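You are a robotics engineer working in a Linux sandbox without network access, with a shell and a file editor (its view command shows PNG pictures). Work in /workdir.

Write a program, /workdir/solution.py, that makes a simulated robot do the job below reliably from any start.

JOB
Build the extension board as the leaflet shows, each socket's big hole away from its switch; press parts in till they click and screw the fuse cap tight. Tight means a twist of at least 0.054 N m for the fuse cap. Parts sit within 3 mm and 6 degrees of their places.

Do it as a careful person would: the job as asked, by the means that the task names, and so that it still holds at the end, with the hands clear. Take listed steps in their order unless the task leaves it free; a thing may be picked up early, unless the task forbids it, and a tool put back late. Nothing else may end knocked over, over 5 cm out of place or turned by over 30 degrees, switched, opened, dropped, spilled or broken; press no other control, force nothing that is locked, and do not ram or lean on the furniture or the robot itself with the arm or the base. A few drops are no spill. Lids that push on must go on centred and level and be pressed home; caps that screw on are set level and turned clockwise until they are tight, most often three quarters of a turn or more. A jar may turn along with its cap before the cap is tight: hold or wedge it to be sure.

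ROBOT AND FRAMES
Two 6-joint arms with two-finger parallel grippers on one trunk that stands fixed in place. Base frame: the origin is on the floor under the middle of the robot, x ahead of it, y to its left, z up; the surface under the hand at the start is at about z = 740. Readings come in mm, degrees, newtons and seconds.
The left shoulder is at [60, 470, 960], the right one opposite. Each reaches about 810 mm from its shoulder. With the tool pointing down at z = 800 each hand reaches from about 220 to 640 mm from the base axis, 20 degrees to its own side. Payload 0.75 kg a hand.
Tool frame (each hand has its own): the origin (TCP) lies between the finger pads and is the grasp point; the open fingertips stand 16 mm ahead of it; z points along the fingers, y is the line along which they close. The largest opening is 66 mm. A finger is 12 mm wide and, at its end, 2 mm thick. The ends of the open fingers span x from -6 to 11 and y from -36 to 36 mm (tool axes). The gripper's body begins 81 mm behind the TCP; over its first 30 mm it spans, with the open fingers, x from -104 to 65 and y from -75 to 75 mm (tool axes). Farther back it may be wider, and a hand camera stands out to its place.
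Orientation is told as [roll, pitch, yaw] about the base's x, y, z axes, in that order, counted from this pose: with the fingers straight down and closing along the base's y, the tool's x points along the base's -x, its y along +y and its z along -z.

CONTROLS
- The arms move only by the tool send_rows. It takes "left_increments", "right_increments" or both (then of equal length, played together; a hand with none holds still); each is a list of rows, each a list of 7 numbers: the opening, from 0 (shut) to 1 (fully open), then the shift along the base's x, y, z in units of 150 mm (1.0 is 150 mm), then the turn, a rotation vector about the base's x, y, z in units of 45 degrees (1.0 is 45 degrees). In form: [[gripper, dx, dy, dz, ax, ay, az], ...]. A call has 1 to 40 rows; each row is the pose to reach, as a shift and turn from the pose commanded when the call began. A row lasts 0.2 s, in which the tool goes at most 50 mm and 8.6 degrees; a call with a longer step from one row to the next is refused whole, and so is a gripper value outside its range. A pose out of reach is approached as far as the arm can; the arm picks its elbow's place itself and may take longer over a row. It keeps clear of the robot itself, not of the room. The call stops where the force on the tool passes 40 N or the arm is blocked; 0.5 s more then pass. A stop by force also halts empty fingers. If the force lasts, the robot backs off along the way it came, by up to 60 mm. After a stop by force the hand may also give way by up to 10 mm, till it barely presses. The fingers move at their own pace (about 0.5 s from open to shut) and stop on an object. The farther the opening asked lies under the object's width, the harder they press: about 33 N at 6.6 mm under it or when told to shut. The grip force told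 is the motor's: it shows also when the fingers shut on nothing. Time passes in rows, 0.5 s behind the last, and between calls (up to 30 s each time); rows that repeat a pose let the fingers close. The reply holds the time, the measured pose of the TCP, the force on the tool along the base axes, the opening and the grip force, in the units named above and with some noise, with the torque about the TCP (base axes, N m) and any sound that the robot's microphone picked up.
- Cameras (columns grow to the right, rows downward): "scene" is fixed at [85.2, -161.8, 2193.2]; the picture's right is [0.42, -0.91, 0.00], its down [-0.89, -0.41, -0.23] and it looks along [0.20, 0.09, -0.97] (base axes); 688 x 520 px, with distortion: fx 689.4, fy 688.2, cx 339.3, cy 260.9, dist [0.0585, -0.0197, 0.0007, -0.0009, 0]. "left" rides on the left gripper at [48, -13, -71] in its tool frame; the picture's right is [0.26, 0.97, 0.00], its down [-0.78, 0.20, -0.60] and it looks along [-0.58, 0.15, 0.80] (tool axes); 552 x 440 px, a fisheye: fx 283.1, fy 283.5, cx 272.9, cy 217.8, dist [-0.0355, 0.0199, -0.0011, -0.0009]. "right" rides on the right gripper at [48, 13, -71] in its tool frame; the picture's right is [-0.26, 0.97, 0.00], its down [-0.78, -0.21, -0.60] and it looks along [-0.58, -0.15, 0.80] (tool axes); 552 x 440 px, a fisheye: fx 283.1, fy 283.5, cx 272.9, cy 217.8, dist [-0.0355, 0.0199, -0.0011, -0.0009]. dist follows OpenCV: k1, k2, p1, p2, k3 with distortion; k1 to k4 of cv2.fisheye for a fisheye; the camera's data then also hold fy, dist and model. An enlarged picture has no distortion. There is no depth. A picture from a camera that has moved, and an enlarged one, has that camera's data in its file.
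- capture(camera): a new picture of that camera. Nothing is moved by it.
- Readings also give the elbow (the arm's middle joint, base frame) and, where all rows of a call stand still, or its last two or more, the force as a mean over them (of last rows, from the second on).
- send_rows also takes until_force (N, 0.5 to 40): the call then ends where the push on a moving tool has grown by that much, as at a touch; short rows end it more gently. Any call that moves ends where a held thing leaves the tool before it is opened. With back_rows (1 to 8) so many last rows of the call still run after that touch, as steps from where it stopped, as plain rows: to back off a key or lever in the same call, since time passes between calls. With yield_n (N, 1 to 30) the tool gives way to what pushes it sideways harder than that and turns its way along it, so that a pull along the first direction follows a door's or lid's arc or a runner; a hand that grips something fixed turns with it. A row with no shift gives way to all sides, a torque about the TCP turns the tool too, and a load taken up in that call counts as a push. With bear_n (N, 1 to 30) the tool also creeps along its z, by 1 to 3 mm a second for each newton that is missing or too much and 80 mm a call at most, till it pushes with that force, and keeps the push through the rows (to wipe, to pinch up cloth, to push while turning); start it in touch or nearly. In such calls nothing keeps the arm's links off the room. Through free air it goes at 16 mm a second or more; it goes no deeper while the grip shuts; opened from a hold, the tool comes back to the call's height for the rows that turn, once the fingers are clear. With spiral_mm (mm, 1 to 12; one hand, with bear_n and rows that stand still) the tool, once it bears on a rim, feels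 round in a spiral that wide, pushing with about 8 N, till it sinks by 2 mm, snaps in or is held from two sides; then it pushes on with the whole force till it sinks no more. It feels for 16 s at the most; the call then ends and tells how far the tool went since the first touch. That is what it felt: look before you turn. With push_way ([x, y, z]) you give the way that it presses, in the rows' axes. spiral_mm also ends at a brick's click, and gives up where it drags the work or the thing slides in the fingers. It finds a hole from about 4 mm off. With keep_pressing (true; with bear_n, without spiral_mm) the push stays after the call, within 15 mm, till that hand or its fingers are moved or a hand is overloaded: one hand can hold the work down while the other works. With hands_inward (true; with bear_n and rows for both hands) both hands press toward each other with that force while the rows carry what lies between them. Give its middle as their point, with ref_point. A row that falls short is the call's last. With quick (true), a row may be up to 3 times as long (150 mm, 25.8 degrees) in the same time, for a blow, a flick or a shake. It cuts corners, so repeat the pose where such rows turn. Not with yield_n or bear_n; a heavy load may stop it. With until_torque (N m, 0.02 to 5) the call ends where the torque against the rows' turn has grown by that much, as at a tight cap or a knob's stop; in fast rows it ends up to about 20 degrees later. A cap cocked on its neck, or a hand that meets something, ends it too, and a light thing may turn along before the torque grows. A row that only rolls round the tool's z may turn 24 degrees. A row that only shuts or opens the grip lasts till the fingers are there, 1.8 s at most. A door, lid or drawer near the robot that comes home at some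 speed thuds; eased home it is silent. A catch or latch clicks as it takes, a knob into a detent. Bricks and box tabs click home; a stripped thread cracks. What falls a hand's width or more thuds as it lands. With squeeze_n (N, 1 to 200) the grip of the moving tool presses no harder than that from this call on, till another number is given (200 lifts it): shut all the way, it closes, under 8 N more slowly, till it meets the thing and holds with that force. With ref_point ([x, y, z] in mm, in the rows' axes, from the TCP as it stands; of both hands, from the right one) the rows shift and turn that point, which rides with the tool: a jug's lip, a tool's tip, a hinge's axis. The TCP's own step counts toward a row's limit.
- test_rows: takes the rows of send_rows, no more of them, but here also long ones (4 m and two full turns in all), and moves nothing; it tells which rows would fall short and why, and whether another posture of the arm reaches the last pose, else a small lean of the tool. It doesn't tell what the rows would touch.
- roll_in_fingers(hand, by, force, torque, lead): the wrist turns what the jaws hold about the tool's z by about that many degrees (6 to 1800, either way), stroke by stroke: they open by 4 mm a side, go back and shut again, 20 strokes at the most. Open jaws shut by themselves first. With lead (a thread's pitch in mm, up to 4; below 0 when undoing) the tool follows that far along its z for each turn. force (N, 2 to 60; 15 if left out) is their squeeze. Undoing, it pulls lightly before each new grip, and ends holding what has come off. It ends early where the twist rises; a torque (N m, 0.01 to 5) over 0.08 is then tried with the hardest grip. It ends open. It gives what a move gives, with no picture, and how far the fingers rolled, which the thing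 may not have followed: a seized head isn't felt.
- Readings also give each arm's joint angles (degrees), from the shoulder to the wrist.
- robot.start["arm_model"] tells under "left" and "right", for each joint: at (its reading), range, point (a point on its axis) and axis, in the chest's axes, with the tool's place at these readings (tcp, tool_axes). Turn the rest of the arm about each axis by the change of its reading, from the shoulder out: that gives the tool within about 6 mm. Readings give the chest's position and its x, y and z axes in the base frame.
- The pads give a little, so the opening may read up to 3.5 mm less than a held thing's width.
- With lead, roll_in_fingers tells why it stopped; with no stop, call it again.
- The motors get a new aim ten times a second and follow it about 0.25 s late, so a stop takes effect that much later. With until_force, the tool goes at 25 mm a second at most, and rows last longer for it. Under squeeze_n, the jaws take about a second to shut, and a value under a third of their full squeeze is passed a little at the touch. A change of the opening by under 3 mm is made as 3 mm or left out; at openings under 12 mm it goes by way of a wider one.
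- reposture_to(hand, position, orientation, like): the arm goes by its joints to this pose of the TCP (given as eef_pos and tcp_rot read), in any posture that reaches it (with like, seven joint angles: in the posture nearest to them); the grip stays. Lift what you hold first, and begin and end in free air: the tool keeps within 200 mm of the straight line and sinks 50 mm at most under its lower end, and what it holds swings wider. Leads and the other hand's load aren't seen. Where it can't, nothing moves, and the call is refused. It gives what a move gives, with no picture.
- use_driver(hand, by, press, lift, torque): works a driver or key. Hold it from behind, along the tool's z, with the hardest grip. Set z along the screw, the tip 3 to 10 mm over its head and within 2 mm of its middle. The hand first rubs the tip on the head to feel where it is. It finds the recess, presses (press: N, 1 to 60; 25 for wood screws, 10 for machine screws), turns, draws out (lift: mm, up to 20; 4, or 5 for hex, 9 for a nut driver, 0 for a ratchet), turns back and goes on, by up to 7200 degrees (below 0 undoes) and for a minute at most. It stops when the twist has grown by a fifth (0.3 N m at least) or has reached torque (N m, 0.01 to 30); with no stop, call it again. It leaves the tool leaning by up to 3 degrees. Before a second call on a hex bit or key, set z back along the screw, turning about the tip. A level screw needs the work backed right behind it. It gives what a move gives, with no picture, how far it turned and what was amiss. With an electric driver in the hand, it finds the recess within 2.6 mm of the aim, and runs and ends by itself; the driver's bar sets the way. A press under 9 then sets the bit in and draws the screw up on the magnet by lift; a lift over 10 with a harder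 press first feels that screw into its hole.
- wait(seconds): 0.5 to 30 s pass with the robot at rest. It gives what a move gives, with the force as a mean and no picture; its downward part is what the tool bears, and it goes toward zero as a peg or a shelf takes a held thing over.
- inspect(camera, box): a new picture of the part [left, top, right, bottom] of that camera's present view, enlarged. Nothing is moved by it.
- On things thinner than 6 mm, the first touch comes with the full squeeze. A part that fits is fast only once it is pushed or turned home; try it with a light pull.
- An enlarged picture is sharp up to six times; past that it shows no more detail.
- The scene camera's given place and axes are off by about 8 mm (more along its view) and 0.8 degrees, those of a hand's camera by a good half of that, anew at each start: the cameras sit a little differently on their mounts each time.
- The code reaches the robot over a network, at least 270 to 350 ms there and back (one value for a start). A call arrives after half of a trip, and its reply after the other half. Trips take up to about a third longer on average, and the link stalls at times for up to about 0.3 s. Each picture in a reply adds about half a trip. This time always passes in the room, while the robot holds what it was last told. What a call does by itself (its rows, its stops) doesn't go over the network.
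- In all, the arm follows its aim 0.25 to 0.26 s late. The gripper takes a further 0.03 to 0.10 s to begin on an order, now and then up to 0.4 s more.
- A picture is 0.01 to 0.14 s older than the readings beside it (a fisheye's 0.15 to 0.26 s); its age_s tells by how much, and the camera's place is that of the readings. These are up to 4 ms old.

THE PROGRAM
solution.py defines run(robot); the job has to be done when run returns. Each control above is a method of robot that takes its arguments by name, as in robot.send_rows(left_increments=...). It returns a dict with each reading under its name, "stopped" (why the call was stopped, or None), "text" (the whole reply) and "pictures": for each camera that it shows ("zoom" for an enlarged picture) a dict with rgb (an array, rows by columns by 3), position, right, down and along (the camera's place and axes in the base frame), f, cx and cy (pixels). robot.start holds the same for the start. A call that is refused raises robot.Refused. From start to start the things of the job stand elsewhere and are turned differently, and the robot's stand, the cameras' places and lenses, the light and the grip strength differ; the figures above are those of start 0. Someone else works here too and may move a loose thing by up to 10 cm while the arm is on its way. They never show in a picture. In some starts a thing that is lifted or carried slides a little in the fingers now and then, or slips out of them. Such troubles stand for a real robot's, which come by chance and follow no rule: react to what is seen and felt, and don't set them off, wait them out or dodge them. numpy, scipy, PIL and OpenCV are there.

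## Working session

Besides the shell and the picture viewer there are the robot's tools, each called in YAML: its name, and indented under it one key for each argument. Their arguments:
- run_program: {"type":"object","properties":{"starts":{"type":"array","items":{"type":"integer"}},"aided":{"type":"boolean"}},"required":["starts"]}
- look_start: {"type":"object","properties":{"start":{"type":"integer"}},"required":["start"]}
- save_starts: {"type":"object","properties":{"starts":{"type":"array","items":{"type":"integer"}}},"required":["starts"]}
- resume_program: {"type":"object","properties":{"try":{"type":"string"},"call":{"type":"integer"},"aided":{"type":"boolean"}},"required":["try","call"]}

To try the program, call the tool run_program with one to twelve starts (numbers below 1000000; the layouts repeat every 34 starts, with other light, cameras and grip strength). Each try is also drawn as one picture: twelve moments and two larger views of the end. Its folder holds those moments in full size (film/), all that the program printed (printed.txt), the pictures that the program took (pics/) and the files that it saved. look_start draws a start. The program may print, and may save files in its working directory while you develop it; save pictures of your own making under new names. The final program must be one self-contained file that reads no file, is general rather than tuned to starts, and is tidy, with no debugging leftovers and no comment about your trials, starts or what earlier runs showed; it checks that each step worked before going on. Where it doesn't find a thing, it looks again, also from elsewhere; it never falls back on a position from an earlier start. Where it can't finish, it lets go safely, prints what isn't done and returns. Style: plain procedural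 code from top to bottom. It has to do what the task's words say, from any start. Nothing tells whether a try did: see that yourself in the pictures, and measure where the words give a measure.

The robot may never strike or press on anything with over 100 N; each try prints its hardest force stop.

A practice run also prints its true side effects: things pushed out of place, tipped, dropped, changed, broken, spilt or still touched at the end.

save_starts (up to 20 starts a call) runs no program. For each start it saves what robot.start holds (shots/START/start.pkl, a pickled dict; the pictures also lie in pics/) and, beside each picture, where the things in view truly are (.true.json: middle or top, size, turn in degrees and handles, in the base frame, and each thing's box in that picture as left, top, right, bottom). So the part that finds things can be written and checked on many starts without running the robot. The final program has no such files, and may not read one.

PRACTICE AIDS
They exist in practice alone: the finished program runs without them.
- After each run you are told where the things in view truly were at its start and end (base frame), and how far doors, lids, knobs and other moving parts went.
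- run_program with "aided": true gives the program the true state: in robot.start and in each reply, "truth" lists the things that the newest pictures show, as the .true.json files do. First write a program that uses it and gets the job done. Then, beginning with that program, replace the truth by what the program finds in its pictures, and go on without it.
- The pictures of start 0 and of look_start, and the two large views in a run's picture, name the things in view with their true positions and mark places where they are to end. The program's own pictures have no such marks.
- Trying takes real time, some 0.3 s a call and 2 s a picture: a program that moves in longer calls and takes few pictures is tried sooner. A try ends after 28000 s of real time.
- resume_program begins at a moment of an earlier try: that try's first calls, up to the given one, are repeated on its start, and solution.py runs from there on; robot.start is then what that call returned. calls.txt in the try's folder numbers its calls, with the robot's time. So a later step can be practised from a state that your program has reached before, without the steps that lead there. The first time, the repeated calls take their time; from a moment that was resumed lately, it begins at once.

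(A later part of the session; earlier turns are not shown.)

```bash
cd /workdir; cat src/20_vision.py src/30_arms.py
```

```text
# ---------------------------------------------------------------- drawing and fitting models

def project(picture, points):
    """Pixels and depths of points in the base frame."""
    X = apply(inv(picture["pose"]), points)
    depth = np.maximum(X[..., 2], 1e-3)
    return picture["f"] * X[..., :2] / depth[..., None] + picture["centre"], X[..., 2]


def clip_near(ring):
    """The part of a polygon (camera frame) that lies in front of the camera."""
    ahead = ring[:, 2] > NEAR
    if ahead.all() or not ahead.any():
        return ring[ahead]
    kept = []
    for a, b in zip(ring, np.roll(ring, -1, 0)):
        if a[2] > NEAR:
            kept.append(a)
        if (a[2] > NEAR) != (b[2] > NEAR):
            kept.append(a + (b - a) * (NEAR - a[2]) / (b[2] - a[2]))
    return np.array(kept)


def draw(picture, things, window):
    """Draws (model, pose) pairs: the inverse depth and the face number of each pixel.

    Also gives the colour, the thing and the surface of each face; face 0 is the background.
    """
    x0, y0, x1, y1 = window
    f, centre = picture["f"], picture["centre"] - (x0, y0)
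    size = np.array([x1 - x0, y1 - y0])
    nearness = np.zeros(size[::-1], np.float32)
    faces = np.zeros(size[::-1], np.int32)
    ray_x, ray_y = ((np.arange(size[k], dtype=np.float32) - np.float32(centre[k])) / np.float32(f)
                    for k in (0, 1))
    colours, owners, surfaces = [COLOURS["table"][None]], [[-1]], [[-1]]
    first = 1
    for number, (model, T) in enumerate(things):
        M = inv(picture["pose"]) @ T
        X = apply(M, model["points"])
        normals = model["normals"] @ M[:3, :3].T
        starts = model["starts"]
        offsets = np.sum(normals * X[starts], 1)
        pixels = f * X[:, :2] / np.maximum(X[:, 2:], NEAR) + centre
        low, high = np.minimum.reduceat(pixels, starts), np.maximum.reduceat(pixels, starts)
        cut = np.minimum.reduceat(X[:, 2], starts) <= NEAR
        shown = (offsets < -0.02) & (np.maximum.reduceat(X[:, 2], starts) > NEAR)
        shown &= cut | ((high > 0).all(1) & (low < size).all(1))
        for k in np.flatnonzero(shown):
            if cut[k]:
                rings = [clip_near(X[ring]) for ring in model["rings"][k]]
                rings = [f * ring[:, :2] / ring[:, 2:] + centre for ring in rings if len(ring)]
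                low[k], high[k] = rings[0].min(0), rings[0].max(0)
            else:
                rings = [pixels[ring] for ring in model["rings"][k]]
            left, top = max(int(low[k, 0]), 0), max(int(low[k, 1]), 0)
            right, bottom = min(int(high[k, 0]) + 2, size[0]), min(int(high[k, 1]) + 2, size[1])
            if right <= left or bottom <= top:
                continue
            mask = np.zeros((bottom - top, right - left), np.uint8)
            cv2.fillPoly(mask, [np.rint((ring - (left, top)) * 16).astype(np.int32) for ring in rings],
                         1, shift=4)
            a, b, c = (normals[k] / offsets[k]).astype(np.float32)
            plane = (a * ray_x[left:right] + c) + (b * ray_y[top:bottom, None])
            np.minimum(plane, np.float32(1 / max(X[model["rings"][k][0], 2].min(), NEAR)), out=plane)
            front = mask.view(bool) & (plane > nearness[top:bottom, left:right])
            np.copyto(nearness[top:bottom, left:right], plane, where=front)
            np.copyto(faces[top:bottom, left:right], first + k, where=front)
        light = 0.47 + 0.53 * np.maximum(model["normals"] @ T[2, :3], -0.3)
        colours.append(model["colours"] * light[:, None])
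        owners.append(np.full(len(starts), number))
        surfaces.append(model["surfaces"] + first)
        first += len(starts)
    return nearness, faces, np.vstack(colours), np.concatenate(owners), np.concatenate(surfaces)


def model_edges(picture, model, T, others=(), margin=0, count=500):
    """Points on the edges of a model that the picture should show, given what hides them.

    Gives the points (model frame), the edges' normals in the picture and the colours on the
    side that each normal points away from and toward.
    """
    height, width = picture["rgb"].shape[:2]
    pixels, depth = project(picture, apply(T, model["points"]))
    low, high = np.array([-margin, -margin]), np.array([width + margin, height + margin])
    if depth.min() > NEAR:
        low, high = np.maximum(low, pixels.min(0) - 8), np.minimum(high, pixels.max(0) + 8)
    if (high - low < 12).any() or depth.max() < NEAR:
        return None
    window = (*low.astype(int), *high.astype(int))
    nearness, faces, colours, owners, surfaces = draw(picture, [(model, T), *others], window)
    surface = surfaces[faces]
    border = np.zeros(surface.shape, bool)
    border[:, :-1] = surface[:, 1:] != surface[:, :-1]
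    across = np.zeros(surface.shape, bool)
    across[:-1] = surface[1:] != surface[:-1]
    border |= across
    border[:5], border[-5:], border[:, :5], border[:, -5:] = False, False, False, False
    v, u = np.nonzero(border)
    v2, u2 = v + across[v, u], u + ~across[v, u]
    second = nearness[v2, u2] > nearness[v, u]
    v, v2, u, u2 = (np.where(second, b, a) for a, b in ((v, v2), (v2, v), (u, u2), (u2, u)))
    own = np.flatnonzero(owners[faces[v, u]] == 0)
    own = np.random.default_rng(0).permutation(own)[:3 * count]
    if len(own) < 10:
        return None
    v, u, v2, u2 = v[own], u[own], v2[own], u2[own]
    dy, dx = (grid.ravel() for grid in np.mgrid[-4:5, -4:5])
    weights = np.exp(-(dx ** 2 + dy ** 2) / 10.0)
    patch = surface[v[:, None] + dy.clip(-3, 3), u[:, None] + dx.clip(-3, 3)]
    inner, outer = patch == surface[v, u][:, None], patch == surface[v2, u2][:, None]
    normals = ((outer * 1.0 - inner) * weights) @ np.c_[dx, dy]
    length = np.linalg.norm(normals, axis=1)
    normals /= length[:, None] + 1e-9
    sides = []
    for way in (-2, 2):
        sides.append(faces[np.rint(v + way * normals[:, 1]).astype(int),
                           np.rint(u + way * normals[:, 0]).astype(int)])
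    inside, outside = colours[sides[0]], colours[sides[1]]
    contrast = np.linalg.norm(outside - inside, axis=1) / np.linalg.norm(outside + inside + 30, axis=1)
    keep = np.flatnonzero((length > 12) & (contrast > 0.07))[:count]
    if len(keep) < 10:
        return None
    rays = np.c_[(np.c_[u, v] + window[:2] - picture["centre"]) / picture["f"], np.ones(len(u))]
    points = apply(inv(T) @ picture["pose"], rays[keep] / nearness[v, u][keep, None])
    return {"points": points, "normals": normals[keep], "inside": inside[keep], "outside": outside[keep],
            "length": len(keep) * border.sum() / len(own)}


def sample(image, pixels):
    pixels = pixels.astype(np.float32)
    return cv2.remap(image, pixels[..., 0], pixels[..., 1], cv2.INTER_LINEAR,
                     borderMode=cv2.BORDER_REPLICATE)


def edge_strength(before, after, edges):
    """How much a step from one colour to another is like the expected one, from 0 to 1."""
    expected = (edges["outside"] - edges["inside"]) @ OPPONENT
    expected /= np.linalg.norm(expected, axis=1, keepdims=True)
    step = (after - before) @ OPPONENT
    along = np.maximum(np.einsum("nkc,nc->nk", step, expected.astype(np.float32)), 0)
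    size = np.linalg.norm(step, axis=2) + 1e-3
    relative = along * (along / size) ** 2 / ((before + after).mean(2) + 40)
    return relative / (relative + 0.06), along


def find_edges(picture, edges, pixels, reach):
    """The best matching edge along each normal: its offset in pixels and its strength."""
    steps = np.arange(-reach - 2, reach + 3)
    profile = sample(picture["smooth"], pixels[:, None] + edges["normals"][:, None] * steps[:, None])
    strength, slope = edge_strength(profile[:, :-2], profile[:, 2:], edges)
    peak = (slope[:, 1:-1] >= slope[:, :-2]) & (slope[:, 1:-1] > slope[:, 2:])
    merit = strength[:, 1:-1] * peak * np.exp(-0.7 * (steps[2:-2] / reach) ** 2)
    best = merit.argmax(1)
    rows = np.arange(len(best))
    a, b, c = (slope[rows, best + k] for k in range(3))
    offset = best - reach + 0.5 * (a - c) / np.minimum(a - 2 * b + c, -1e-6)
    height, width = picture["rgb"].shape[:2]
    seen = ((pixels > 3) & (pixels < (width - 4, height - 4))).all(1)
    found = seen & (merit[rows, best] > 0.1)
    return np.where(found, offset, 99.0), np.where(found, strength[rows, best + 1], 0.0), seen


def pixel_motion(picture, T, points):
    """Pixels of model points, and how they move with a twist of the model."""
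    arms = points @ T[:3, :3].T
    pixels, depth = project(picture, arms + T[:3, 3])
    axes = picture["pose"][:3, :3].T
    slopes = (pixels - picture["centre"]) / picture["f"]
    by_shift = (axes[:2] - slopes[:, :, None] * axes[2]) * (picture["f"] / depth)[:, None, None]
    return pixels, np.concatenate([by_shift, np.cross(arms[:, None], by_shift) * DEG], 2)


def refine(picture, model, T, prior, covariance, others=(), reaches=(12, 6, 3)):
    """Moves a model onto its edges in the picture; the prior holds what they leave open."""
    stiffness = np.linalg.inv(covariance)
    for reach in reaches:
        edges = model_edges(picture, model, T, others)
        if edges is None:
            return None
        for cutoff in np.geomspace(reach + 1, reach / 2 + 0.5, 5):
            pixels, motion = pixel_motion(picture, T, edges["points"])
            offset, strength, seen = find_edges(picture, edges, pixels, reach)
            J = np.einsum("nk,nkj->nj", edges["normals"], motion)
            weight = strength * np.maximum(1 - (offset / cutoff) ** 2, 0) ** 2
            weight *= min(1, 150 / len(weight)) / (0.3 * reach) ** 2
            information = J.T @ (J * weight[:, None]) + stiffness
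            T = nudged(T, np.linalg.solve(information, J.T @ (weight * offset)
                                          + stiffness @ twist_to(T, prior)))
    pixels = project(picture, apply(T, edges["points"]))[0]
    offset, strength, seen = find_edges(picture, edges, pixels, 3)
    matched = (np.abs(offset) < 1.6) * np.minimum(strength / 0.35, 1)
    return {"pose": T, "covariance": np.linalg.inv(information), "length": edges["length"],
            "score": matched.sum() / max(seen.sum(), 10), "edges": edges, "matched": matched}


def rough_poses(picture, model, prior, covariance, others=(), count=3):
    """Tries many poses out of the prior's spread and gives the few that match best."""
    edges = model_edges(picture, model, prior, others, margin=40, count=120)
    if edges is None:
        return []
    pixels, motion = pixel_motion(picture, prior, edges["points"])
    J = np.einsum("nk,nkj->nj", edges["normals"], motion)
    root = np.linalg.cholesky(covariance)
    _, sizes, axes = np.linalg.svd(J @ root / np.sqrt(len(J)), full_matrices=False)
    basis = root @ axes.T
    rng = np.random.default_rng(0)
    blur = float(np.clip(np.prod(np.maximum(sizes[:3], 3)) ** (1 / 3) / 2.5, 2.5, 12))
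    tries = rng.normal(size=(2000, 6)) * np.where(sizes > blur, 1.25, 0.5)
    height, width = picture["rgb"].shape[:2]
    for _ in range(3):
        moved = pixels[:, None] + np.einsum("nkj,hj->nhk", motion @ basis, tries)
        side = edges["normals"][:, None] * blur
        strength = edge_strength(sample(picture["smooth"], moved - side),
                                 sample(picture["smooth"], moved + side), edges)[0]
        seen = ((moved > 0) & (moved < (width, height))).all(2)
        merit = np.where(seen, strength, 0.2).mean(0) - 0.003 * (tries ** 2).sum(1)
        ranked = tries[np.argsort(-merit)]
        best = []
        while len(best) < 6 and len(ranked):
            best.append(ranked[0])
            ranked = ranked[np.linalg.norm((ranked - ranked[0]) * sizes, axis=1) > 1.5 * blur]
        jitter = rng.normal(size=(600, 6)) * np.minimum(0.7 * blur / (sizes + 1e-6), 0.7)
        jitter[:len(best)] = 0
        tries = np.resize(best, (600, 6)) + jitter
        blur = max(0.55 * blur, 2.0)
    return [nudged(prior, basis @ z) for z in best[:count]]


def locate(picture, model, prior, covariance, others=(), good=0.8):
    """The pose of a model in a picture, near the prior; None if it is not in view."""
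    fits = []
    for T in rough_poses(picture, model, prior, covariance, others):
        fit = refine(picture, model, T, prior, covariance, others)
        if fit:
            fits.append(fit)
            if fit["score"] > good:
                break
    return max(fits, key=lambda fit: fit["score"], default=None)


# ---------------------------------------------------------------- the arms
# Joint angles are those that the motors read. An arm's calibration turns them into true poses.
# The joints are soft, so a motor's aim has to lead the joint by its friction, sag and load.

SHOULDERS = {"left": np.array([60.0, 470.0, 960.0]), "right": np.array([60.0, -470.0, 960.0])}
UPPER_ARM = np.array([59.55, 0.0, 300.0])
FOREARM, WRIST = 300.0, 199.8
DOWN = np.diag([-1.0, 1.0, -1.0])
LOWEST = np.array([-165.0, -95.0, 22.0, -130.0, 16.0, -166.0])
HIGHEST = np.array([165.0, 66.0, 165.0, 130.0, 119.0, 166.0])
STIFFNESS = np.array([43.0, 265.0, 227.0, 10.0, 37.0, 10.0])
FULL_OPENING = 66.0


def forward(hand, q):
    R = rz(q[..., 0]) @ ry(q[..., 1])
    p = SHOULDERS[hand] + R @ UPPER_ARM
    R = R @ ry(q[..., 2])
    p = p + R[..., 2] * FOREARM
    R = R @ rz(q[..., 3]) @ ry(q[..., 4]) @ rz(q[..., 5])
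    return pose(R, p + R[..., 2] * WRIST)


def backward(hand, T):
    """The joint angles for a pose, with the elbow up; the arm is stretched if it is too far."""
    wrist = T[..., :3, 3] - T[..., :3, 2] * WRIST - SHOULDERS[hand]
    upper, crank = np.hypot(UPPER_ARM[0], UPPER_ARM[2]), np.arctan2(UPPER_ARM[0], UPPER_ARM[2])
    cosine = np.clip(((wrist ** 2).sum(-1) - upper ** 2 - FOREARM ** 2) / (2 * upper * FOREARM), -1, 1)
    bend = np.arccos(cosine)
    lean = (np.arctan2(np.hypot(wrist[..., 0], wrist[..., 1]), wrist[..., 2]) - crank
            - np.arctan2(FOREARM * np.sin(bend), upper + FOREARM * cosine))
    q = [heading(wrist), lean / DEG, (bend + crank) / DEG]
    M = ry(-q[1] - q[2]) @ rz(-q[0]) @ T[..., :3, :3]
    return np.stack(q + [heading(M[..., 2]), np.arccos(np.clip(M[..., 2, 2], -1, 1)) / DEG,
                         heading(M[..., 2, :2] * (-1, 1))], -1)


def leeway(q):
    """How far the joint angles lie within their ranges."""
    return np.minimum(q - LOWEST, HIGHEST - q).min(-1)


def true_pose(arm, q):
    return arm["foot"] @ forward(arm["hand"], q + arm["offsets"])


def tool_pose(arm):
    return true_pose(arm, arm["joints"])


def joints_for(arm, T):
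    return backward(arm["hand"], inv(arm["foot"]) @ T) - arm["offsets"]


def lag(q, way):
    """By how much the aims lead the joints while these move this way (-1 to 1 for each)."""
    load = 0.84 * np.sin((q[1] + 11) * DEG) + 0.62 * np.sin((q[1] + q[2]) * DEG)
    load += 0.07 * (ry(q[1] + q[2]) @ rz(q[3]) @ ry(q[4]))[0, 2]
    friction = np.array([0.15, 0.15 + 0.6 * abs(load), 0.36, 0.17, 0.21, 0.1])
    return np.array([0, -0.03 - load, -0.42, 0, 0, 0]) + friction * way


def strain(arm, q, point, force):
    """By how much the aims lead the joints while this point of the tool pushes with a force."""
    local = apply(inv(true_pose(arm, q)), point)
    motion = (apply(true_pose(arm, q + np.eye(6) * 0.01), local[None])[:, 0] - point) / (10 * DEG)
    return motion @ force / STIFFNESS / DEG


def given_pose(picture):
    axes = np.array([picture["right"], picture["down"], picture["along"]]).T
    return pose(Rotation.from_matrix(axes).as_matrix(), picture["position"])


def read_pose(reply, hand):
    roll, pitch, yaw = reply[hand + "_tcp_rot"]
    return pose(rz(yaw) @ ry(pitch) @ rx(roll) @ DOWN, reply[hand + "_eef_pos"])


def take_readings(world, reply):
    for hand, arm in world["arms"].items():
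        arm["joints"] = backward(hand, read_pose(reply, hand))
        arm["opening"] = reply[hand + "_opening"]
        arm["force"] = np.array(reply[hand + "_wrist_force"])
    return reply


def new_arm(start, hand):
    lens = start["pictures"][hand]
    return {"hand": hand, "offsets": np.zeros(6), "foot": np.eye(4), "lens error": np.eye(4), "lens": lens,
            "camera": inv(read_pose(start, hand)) @ given_pose(lens),
            "aim": None, "target": None, "way": np.zeros(6), "bias": np.zeros(6), "grip": FULL_OPENING, "held": None}


def reposture(world, arm, q):
    """Goes to joint angles through free air. Afterwards the commanded pose is known again."""
    T = forward(arm["hand"], q)
    sign = -1 if arm["hand"] == "left" else 1
    reply = world["robot"].reposture_to(
        hand=arm["hand"], position=T[:3, 3].tolist(),
        orientation=Rotation.from_matrix(T[:3, :3] @ DOWN).as_euler("xyz", degrees=True).tolist(),
        like=[float(angle) for angle in (sign * q[0], q[1], 0, q[2], sign * q[3], q[4], sign * q[5])])
    arm["aim"] = arm["target"] = q
    return take_readings(world, reply)


def play(world, arm, aims, **options):
    """Sends the motors through these aims, one to a row or more where the step is long."""
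    hand = arm["hand"]
    path = [arm["aim"]]
    for q in aims:
        count = 1
        while True:
            steps = np.linspace(path[-1], q, count + 1)
            poses = forward(hand, steps)
            twists = [twist_to(A, B) for A, B in zip(poses, poses[1:])]
            longest = max(max(norm(twist[:3]) / 46, norm(twist[3:]) / 8.2) for twist in twists)
            if longest <= 1:
                break
            count = max(count + 1, int(count * longest))
        path += list(steps[1:])
    text = ""
    for first in range(0, len(path) - 1, 40):
        poses = forward(hand, np.array(path[first:first + 41]))
        rows = [[arm["grip"] / FULL_OPENING, *(twist_to(poses[0], T) / np.repeat((150, 45), 3)).tolist()]
                for T in poses[1:]]
        reply = take_readings(world, world["robot"].send_rows(**{hand + "_increments": rows}, **options))
        arm["aim"] = path[first + len(rows)]
        text += reply["text"]
        if reply["stopped"] or "out of reach" in reply["text"]:
            arm["lost"] = True
            break
    return {**reply, "text": text}
```

```bash
cd /workdir; cat src/40_looking.py src/45_finding.py src/50_clearance.py
```

```text
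# ---------------------------------------------------------------- pictures

def make_picture(rgb, f, centre, T):
    return {"rgb": rgb, "f": f, "centre": np.asarray(centre, float), "pose": T,
            "smooth": cv2.GaussianBlur(rgb.astype(np.float32), (0, 0), 1.0)}


def enlarge(world, camera, lens, points):
    """An enlarged picture that holds these points (camera frame), as far as the camera sees them."""
    points = points[points[:, 2] > NEAR]
    if not len(points):
        return None
    slopes = points[:, :2] / points[:, 2:]
    radius = np.linalg.norm(slopes, axis=1, keepdims=True) + 1e-9
    if camera == "scene":
        slopes = slopes * (1 + lens["dist"][0] * np.minimum(radius, 1) ** 2)
    else:
        slopes = slopes * np.arctan(radius) / radius
    pixels = slopes * lens["f"] + (lens["cx"], lens["cy"])
    size = np.array(lens["rgb"].shape[1::-1])
    low, high = np.maximum(pixels.min(0), 0).astype(int), np.minimum(pixels.max(0), size).astype(int)
    if (high - low < 12).any():
        return None
    zoom = world["robot"].inspect(camera=camera, box=[*low.tolist(), *high.tolist()])["pictures"]["zoom"]
    return make_picture(zoom["rgb"], zoom["f"], (zoom["cx"] - 0.5, zoom["cy"] - 0.5), given_pose(zoom))


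def scene_picture(world, points):
    lens = world["robot"].start["pictures"]["scene"]
    return enlarge(world, "scene", lens, apply(inv(given_pose(lens)), points))


def hand_picture(world, arm, points):
    picture = enlarge(world, arm["hand"], arm["lens"], apply(inv(tool_pose(arm) @ arm["camera"]), points))
    if picture:
        read = forward(arm["hand"], arm["joints"])
        creep = picture["pose"][:3, 3] - apply(read, arm["camera"][:3, 3])
        arm["joints"] = backward(arm["hand"], shifted(read, creep))
        picture["mounted"] = inv(forward(arm["hand"], arm["joints"])) @ picture["pose"]
        picture["pose"] = tool_pose(arm) @ arm["lens error"] @ picture["mounted"]
    return picture


def fingers(arm):
    """The fingers as a thing that hides others."""
    return solid(finger_faces(arm["opening"])), tool_pose(arm)


def surroundings(kind, T, margin):
    low, high = bounds(kind)
    return apply(T, box_corners(low - margin, high + margin))


def box_corners(low, high):
    return np.array([(x, y, z) for x in (low[0], high[0]) for y in (low[1], high[1]) for z in (low[2], high[2])])


def top_view(pictures, low, high, scale):
    """Joins pictures that were taken from one place into a view straight down on the table."""
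    eye = pictures[0]["pose"][:3, 3]
    size = np.ceil((np.array(high) - low) / scale).astype(int)
    total, weight = np.zeros((*size, 3), np.float32), np.zeros(size, np.float32)
    view = {"f": (eye[2] - TABLE) / scale, "centre": (np.array(high) - eye[:2])[::-1] / scale,
            "pose": pose(np.array([[0, -1, 0], [-1, 0, 0], [0, 0, -1.0]]), eye)}

    def lens_matrix(picture):
        (cx, cy), f = picture["centre"], picture["f"]
        return np.array([[f, 0, cx], [0, f, cy], [0, 0, 1]]) @ picture["pose"][:3, :3].T

    for picture in pictures:
        H = lens_matrix(view) @ np.linalg.inv(lens_matrix(picture))
        inner = np.pad(np.ones(np.array(picture["rgb"].shape[:2]) - 4, np.uint8), 2)
        share = cv2.warpPerspective(cv2.distanceTransform(inner, cv2.DIST_L1, 3) ** 2, H, size[::-1].tolist())
        total += cv2.warpPerspective(picture["rgb"], H, size[::-1].tolist()) * share[..., None]
        weight += share
    view = make_picture((total / (weight[..., None] + 1e-6)).astype(np.uint8), view["f"], view["centre"], view["pose"])
    view["covered"] = weight > 0.5
    return view


WORK_LOW, WORK_HIGH = (150, -580), (810, 800)


def scene_tiles(world):
    xs, ys = np.linspace(WORK_LOW[0], WORK_HIGH[0], 3), np.linspace(WORK_LOW[1], WORK_HIGH[1], 5)
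    tiles = [scene_picture(world, box_corners((x0 - 10, y0 - 10, TABLE), (x1 + 10, y1 + 10, TABLE)))
             for x0, x1 in zip(xs, xs[1:]) for y0, y1 in zip(ys, ys[1:])]
    return [tile for tile in tiles if tile]


# ---------------------------------------------------------------- finding things on the table

COUNTS = {kind: 4 if kind in ("socket", "switch") else 1 for kind in MODELS if kind != "fuse"}
LEAFLET_WIDTH = 430
ROUND = ("holder", "lamp", "fuse", "cap")
# How each kind can rest: (tilt, turn about its own axis before the tilt), the usual way first.
RESTS = {kind: [(0, 0)] for kind in MODELS} | {kind: [(0, 0), (81.6, 90)] for kind in RAIL_PLACES} | {
    "switch": [(82.9, 0), (0, 0), (81.1, 90), (180, 0)],
    "charger": [(82.9, 0), (0, 0), (81.1, 90), (180, 0)],
    "socket": [(0, 0), (180, 0), (76, 0), (76, 180), (81.1, 90), (81.1, -90)],
    "surge guard": [(0, 0), (90, 0), (90, 90)],
    "holder": [(88, 0), (0, 0)], "lamp": [(90, 0), (0, 0), (180, 0)], "fuse": [(90, 0)], "cap": [(0, 0), (90, 0)]}


def bounds(kind):
    points = MODELS[kind]["points"]
    return points.min(0), points.max(0)


def middle(kind):
    return np.mean(bounds(kind), 0)


def resting(kind, rest):
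    """The pose of a part that rests on z = 0, with its middle over the origin."""
    R = ry(rest[0]) @ rz(rest[1])
    lowest = 0 if kind == "frame" else (MODELS[kind]["points"] @ R[2]).min()
    return pose(R, (*-(R @ middle(kind))[:2], -lowest))


def centre_of(thing):
    return apply(thing["pose"], middle(thing["kind"]))


def tint(rgb):
    """How colours differ from the bare table's, in brightness and in hue."""
    return (np.sqrt(rgb / COLOURS["table"]) - 1).astype(np.float32) @ OPPONENT


def table_spot(view, pixel):
    eye = view["pose"][:3, 3]
    return eye[:2] - (pixel - view["centre"])[..., ::-1] * (eye[2] - TABLE) / view["f"]


def add_contrast(view):
    """Takes the light and the table's own colour out of a top view."""
    small = cv2.resize(view["smooth"], None, fx=1 / 6, fy=1 / 6, interpolation=cv2.INTER_AREA) + 1
    covered = cv2.resize(view["covered"] * 1.0, small.shape[1::-1], interpolation=cv2.INTER_AREA) > 0.99
    table = np.median(small[covered], 0)
    for tolerance in (0.3, 0.15, 0.1, 0.07):
        bare = (covered & (np.linalg.norm(tint(small / table * COLOURS["table"]), axis=2) < tolerance))[..., None]
        table = ((cv2.GaussianBlur(small * bare, (0, 0), 8) + 1e-3 * table)
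                 / (cv2.GaussianBlur(np.float32(bare), (0, 0), 8)[..., None] + 1e-3))
    top = cv2.convexHull(cv2.findNonZero(cv2.erode(np.uint8(bare), np.ones((5, 5)), borderValue=0)))
    view["on table"] = cv2.fillConvexPoly(np.zeros(view["covered"].shape, np.uint8), top * 6 + 3, 1)
    view["on table"] = cv2.dilate(view["on table"], np.ones((13, 13)))
    view["bare"] = cv2.resize(np.uint8(bare), view["rgb"].shape[1::-1], interpolation=cv2.INTER_NEAREST)
    table = cv2.resize(table, view["rgb"].shape[1::-1])
    view["contrast"] = tint(view["smooth"] / table * COLOURS["table"]) * view["covered"][..., None]
    return view


def template(view, kind, T, border):
    """A part's expected contrast, the pixels that count (it and a border), and their window."""
    pixels = project(view, apply(T, MODELS[kind]["points"]))[0]
    window = (*(pixels.min(0) - border - 1).astype(int), *(pixels.max(0) + border + 2).astype(int))
    _, faces, colours, _, _ = draw(view, [(MODELS[kind], T)], window)
    mask = cv2.dilate(np.float32(faces > 0), cv2.getStructuringElement(cv2.MORPH_ELLIPSE, (2 * border + 1,) * 2))
    return cv2.GaussianBlur(tint(colours)[faces], (0, 0), 0.8), mask, window


def crop(image, window):
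    x0, y0, x1, y1 = window
    return cv2.warpAffine(image, np.float32([[1, 0, -x0], [0, 1, -y0]]), (int(x1 - x0), int(y1 - y0)),
                          flags=cv2.INTER_NEAREST)


def likeness(view, kind, T):
    """1 where the view shows just this part in this pose, 0 where it shows bare table."""
    expected, mask, window = template(view, kind, T, 3)
    seen = crop(view["contrast"], window) * mask[..., None]
    return 2 * np.sum(seen * expected) / (np.sum(seen ** 2) + np.sum(expected ** 2))


def candidates(view, kind, rest):
    """Poses at which templates of a part match the view, the best first."""
    size = np.ptp(bounds(kind), axis=0)
    scale = 4 if size[1] > 100 else 3 if size[0] > 100 else 2
    contrast = cv2.resize(view["contrast"], None, fx=1 / scale, fy=1 / scale, interpolation=cv2.INTER_AREA)
    coarse = {"f": view["f"] / scale, "centre": (view["centre"] + 0.5) / scale - 0.5, "pose": view["pose"]}
    energy = (contrast ** 2).sum(2)
    allowed = cv2.resize(view["on table"], energy.shape[::-1], interpolation=cv2.INTER_NEAREST)
    cell = int(coarse["f"] * min(8 / size[2], 0.5))
    yaws = [0] if kind in ROUND and rest[0] % 180 == 0 else np.arange(0, 360, 6 if size[0] > 100 else 15)
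    if kind in (*RAIL_PLACES, "surge guard") and rest[0] == 0:
        yaws = yaws[yaws < 180]
    found = []
    for v in range(0, energy.shape[0], cell):
        for u in range(0, energy.shape[1], cell):
            shape = np.array(energy[v:v + cell, u:u + cell].shape)
            if (energy * allowed)[max(v - 8, 0):v + cell + 8, max(u - 8, 0):u + cell + 8].max() < 0.05:
                continue
            anchor = (u, v) + shape[::-1] // 2
            spot = table_spot(coarse, anchor)
            scores = []
            for yaw in yaws:
                expected, mask, window = template(coarse, kind, at(*spot, TABLE, yaw) @ resting(kind, rest), 2)
                window = np.r_[window[:2] + (np.array((u, v)) - anchor), window[2:] + ((u, v) + shape[::-1] - 1 - anchor)]
                cross = cv2.matchTemplate(crop(contrast, window), expected, cv2.TM_CCORR)
                power = cv2.matchTemplate(crop(energy, window), mask, cv2.TM_CCORR)
                scores.append(2 * cross / (power + np.sum(expected ** 2)))
            best = np.max(scores, 0) * allowed[v:v + cell, u:u + cell]
            for row, column in np.argwhere((best > 0.35) & (best == cv2.dilate(best, np.ones((9, 9))))):
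                spot = table_spot(coarse, np.array([u + column, v + row]))
                yaw = yaws[np.argmax([score[row, column] for score in scores])]
                found.append((best[row, column], at(*spot, TABLE, yaw) @ resting(kind, rest)))
    return [T for _, T in sorted(found, key=lambda match: -match[0])]


def lookalikes(kind, T):
    """This pose and those that look much like it."""
    if kind == "socket":
        return list(T @ pose(rz([0, 90, 180, 270])))
    if kind == "charger" and abs(T[2, 2]) < 0.7:
        body = pose(p=apply(T, (0, 0, 8)))
        return [T, body @ pose(rz(180)) @ inv(body) @ T]
    return [T]


def polished(view, kind, rough):
    """Rough matches fitted to the edges in the view, each with its merit."""
    fits = [refine(view, MODELS[kind], T, T, spread((5, 5, 2), (1, 1, 8)), reaches=(6, 3, 2))
            for T in lookalikes(kind, rough)]
    return [(likeness(view, kind, fit["pose"]) + fit["score"] / 2, fit["pose"]) for fit in fits if fit]


def settled(kind, T, eye):
    """The nearest pose in which a part rests on the table, along the line of sight."""
    rest = min((resting(kind, rest) for rest in RESTS[kind]), key=lambda rest: rest_error(kind, rest, T))
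    centre, height = apply(T, middle(kind)), TABLE + apply(rest, middle(kind))[2]
    centre = eye + (centre - eye) * (height - eye[2]) / (centre[2] - eye[2])
    if kind in ROUND:
        yaw = heading(T[:3, 2]) if abs(rest[2, 2]) < 0.5 else 0
    else:
        yaw = heading((T[:3, :3] @ rest[:3, :3].T)[:, 0])
    return at(*centre[:2], TABLE, yaw) @ rest


def rest_error(kind, rest, T):
    return abs(rest[2, 2] - T[2, 2]) if kind in ROUND else norm(rest[2, :3] - T[2, :3])


def cover_up(view, outline):
    """Blanks what is explained already, so that no other part is found in it."""
    hull = cv2.convexHull(np.rint(outline).astype(np.int32))
    cv2.fillConvexPoly(view["contrast"], hull, (0, 0, 0))
    cv2.polylines(view["contrast"], [hull], True, (0, 0, 0), 3)


def silhouette(view, thing):
    return project(view, apply(thing["pose"], MODELS[thing["kind"]]["points"]))[0]


def find_leaflet(view):
    """The middle of the leaflet's foot, with x pointing behind it: the nearest long edge with light behind."""
    light = cv2.blur(view["contrast"][..., 0], (5, 1))
    edge = np.float32(np.roll(light, 2, 0) - np.roll(light, -2, 0) > 0.06)
    lines = []
    for yaw in np.arange(-20, 20, 0.5):
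        x, y = np.mgrid[540:820, -500:800]
        spots = apply(at(0, 0, TABLE, yaw), np.stack([x, y, 0 * x], -1))
        cover = cv2.blur(cv2.remap(edge, project(view, spots)[0].astype(np.float32), None, cv2.INTER_NEAREST),
                         (LEAFLET_WIDTH, 1), borderType=cv2.BORDER_CONSTANT)
        lines += [(cover[k].max(), at(0, 0, TABLE, yaw) @ at(x[k, 0], y[0, cover[k].argmax()], 0))
                  for k in np.argsort(-cover.max(1))[:12]]
    best = max(cover for cover, _ in lines)
    foot = min((foot for cover, foot in lines if cover > 0.92 * best), key=lambda foot: foot[0, 3])
    outline = project(view, apply(foot, level(rectangle(400, LEAFLET_WIDTH, 205), 0)))[0]
    cv2.fillConvexPoly(view["on table"], np.rint(outline).astype(np.int32), 0)
    return foot if best > 0.5 else None


def find_things(view, wanted, rests=1):
    """Finds up to so many of each kind: the large kinds first, then the small ones by their likeness."""
    found = []
    large = [kind for kind in ("shell", "cover", "frame", "block", *RAIL_PLACES, "socket") if kind in wanted]
    small = [kind for kind in wanted if kind not in (*large, "charger")]
    for kinds in [[kind] for kind in large] + [small] + [["charger"]] * ("charger" in wanted):
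        matches = []
        for kind in kinds:
            for rest in RESTS[kind][:rests]:
                tried = []
                for T in candidates(view, kind, rest):
                    if len(tried) < wanted[kind] + 2 + 6 * (kind == "charger") and all(
                            norm(T[:3, 3] - other) > 20 for other in tried):
                        tried.append(T[:3, 3])
                        matches += [(*match, kind) for match in polished(view, kind, T)]
        for merit, T, kind in sorted(matches, key=lambda match: -match[0]):
            if (merit > 0.9 and sum(thing["kind"] == kind for thing in found) < wanted[kind]
                    and likeness(view, kind, T) > 0.5):
                found.append({"kind": kind, "pose": settled(kind, T, view["pose"][:3, 3]), "state": "loose",
                              "merit": merit})
                cover_up(view, silhouette(view, found[-1]))
    return found


# ---------------------------------------------------------------- keeping clear of things
# The room is a map of heights with cells of 1 mm. What clears it stays clear when raised.

MAP_LOW, MAP_SIZE = np.array([100, -720]), np.array([820, 1600])
MARGINS = (2, 5, 10)
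OVERHEAD = {"f": 1e6, "centre": np.zeros(2),
            "pose": pose(np.array([[0, 1, 0], [1, 0, 0], [0, 0, -1.0]]), (*MAP_LOW, TABLE + 1e6))}


def frame_points(x0, x1, y0, y1, z, spacing):
    """Points along the sides of a level rectangle."""
    corners = level(rectangle(x1 - x0, y1 - y0, (x0 + x1) / 2, (y0 + y1) / 2), z)
    return np.vstack([np.linspace(a, b, int(norm(b - a) / spacing) + 1, endpoint=False)
                      for a, b in zip(corners, np.roll(corners, 1, 0))])


def finger_points(heights, spacing):
    """Points on both fingers when they are shut."""
    half = np.vstack([frame_points(*(np.interp(-z, -FINGER[:, 0], FINGER[:, k]) for k in (1, 2, 3, 4)), z, spacing)
                      for z in heights]) + (0, 0.01, 0)
    return np.vstack([half, half * (1, -1, 1)])


TIP_POINTS = finger_points((16, 12, 8, 3, -3, -9, -14), 7)
ROOT_POINTS = finger_points((-24, -35, -50, -65), 20)
BODY_POINTS = np.vstack([frame_points(*section, 18) for section in (
    (-35, 30, -75, 75, -81), (-35, 30, -75, 75, -115), (30, 66, -34, 34, -70), (30, 66, -34, 34, -97),
    (-104, -70, -23, 23, -88), (-117, -70, -23, 23, -108), (-110, -60, -23, 23, -135),
    (-40, 40, -40, 40, -160), (-40, 40, -45, 45, -210))])


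def opened(points, opening):
    return points + np.sign(points[:, 1:2]) * (0, opening / 2, 0)


def room_heights(world):
    """The table, the robot's stand, the wall and the leaflet."""
    x, y = np.ogrid[:MAP_SIZE[0], :MAP_SIZE[1]]
    x, y = x + MAP_LOW[0], y + MAP_LOW[1]
    heights = np.full(MAP_SIZE, TABLE, np.float32)
    stand = np.mean([apply(arm["foot"], SHOULDERS[hand]) for hand, arm in world["arms"].items()], 0)
    heights[(x < stand[0] + 118) & (np.abs(y - stand[1]) < 620)] = 834
    heights[np.hypot(x - stand[0], np.abs(y - stand[1]) - 470) < 115] = 940
    foot = world["leaflet"]
    behind, along = ((x - foot[0, 3]) * foot[0, k] + (y - foot[1, 3]) * foot[1, k] for k in (0, 1))
    sheet = (behind > -6) & (np.abs(along) < LEAFLET_WIDTH / 2 + 15)
    heights[sheet] = TABLE + np.minimum((behind[sheet] + 10) / np.tan(27 * DEG), 280)
    heights[:, y[0] > world["wall"]] = 2000
    return heights


def relief(world, without=()):
    """The heights of the room and its things, grown sideways by each of the margins."""
    things = [(MODELS[thing["kind"]], thing["pose"]) for thing in world["things"]
              if thing["pose"] is not None and not any(thing is other for other in without)]
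    nearness = draw(OVERHEAD, things, (0, 0, *MAP_SIZE[::-1]))[0].astype(float)
    heights = np.maximum(world["room"], TABLE + 1e6 - 1 / np.maximum(nearness, 1e-9)).astype(np.float32)
    maps = []
    for step in np.diff((0, *MARGINS)):
        heights = cv2.dilate(heights, cv2.getStructuringElement(cv2.MORPH_ELLIPSE, (2 * int(step) + 1,) * 2))
        maps.append(heights)
    return maps


def clearances(maps, poses, points):
    """For each map and each pose, how high the lowest of these points stays above the map."""
    gaps = np.zeros((len(maps), len(poses)), np.float32)
    points = points.T.astype(np.float32)
    for first in range(0, len(poses), 2000):
        T = poses[first:first + 2000].astype(np.float32)
        x, y, z = (T[:, k, :3] @ points + T[:, k, 3:] for k in range(3))
        cells = (np.clip((x + np.float32(0.5 - MAP_LOW[0])).astype(np.int32), 0, MAP_SIZE[0] - 1) * MAP_SIZE[1]
                 + np.clip((y + np.float32(0.5 - MAP_LOW[1])).astype(np.int32), 0, MAP_SIZE[1] - 1))
        for k, heights in enumerate(maps):
            gaps[k, first:first + 2000] = (z - heights.take(cells)).min(1)
    return gaps


def hand_points(arm):
    """Points on the whole hand and on what it holds."""
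    points = [opened(TIP_POINTS, arm["opening"]), opened(ROOT_POINTS, arm["opening"]), BODY_POINTS]
    if arm["held"]:
        low, high = bounds(arm["held"]["kind"])
        points += [apply(arm["in hand"], frame_points(low[0], high[0], low[1], high[1], z, 12))
                   for z in (low[2], high[2])]
    return np.vstack(points)
```

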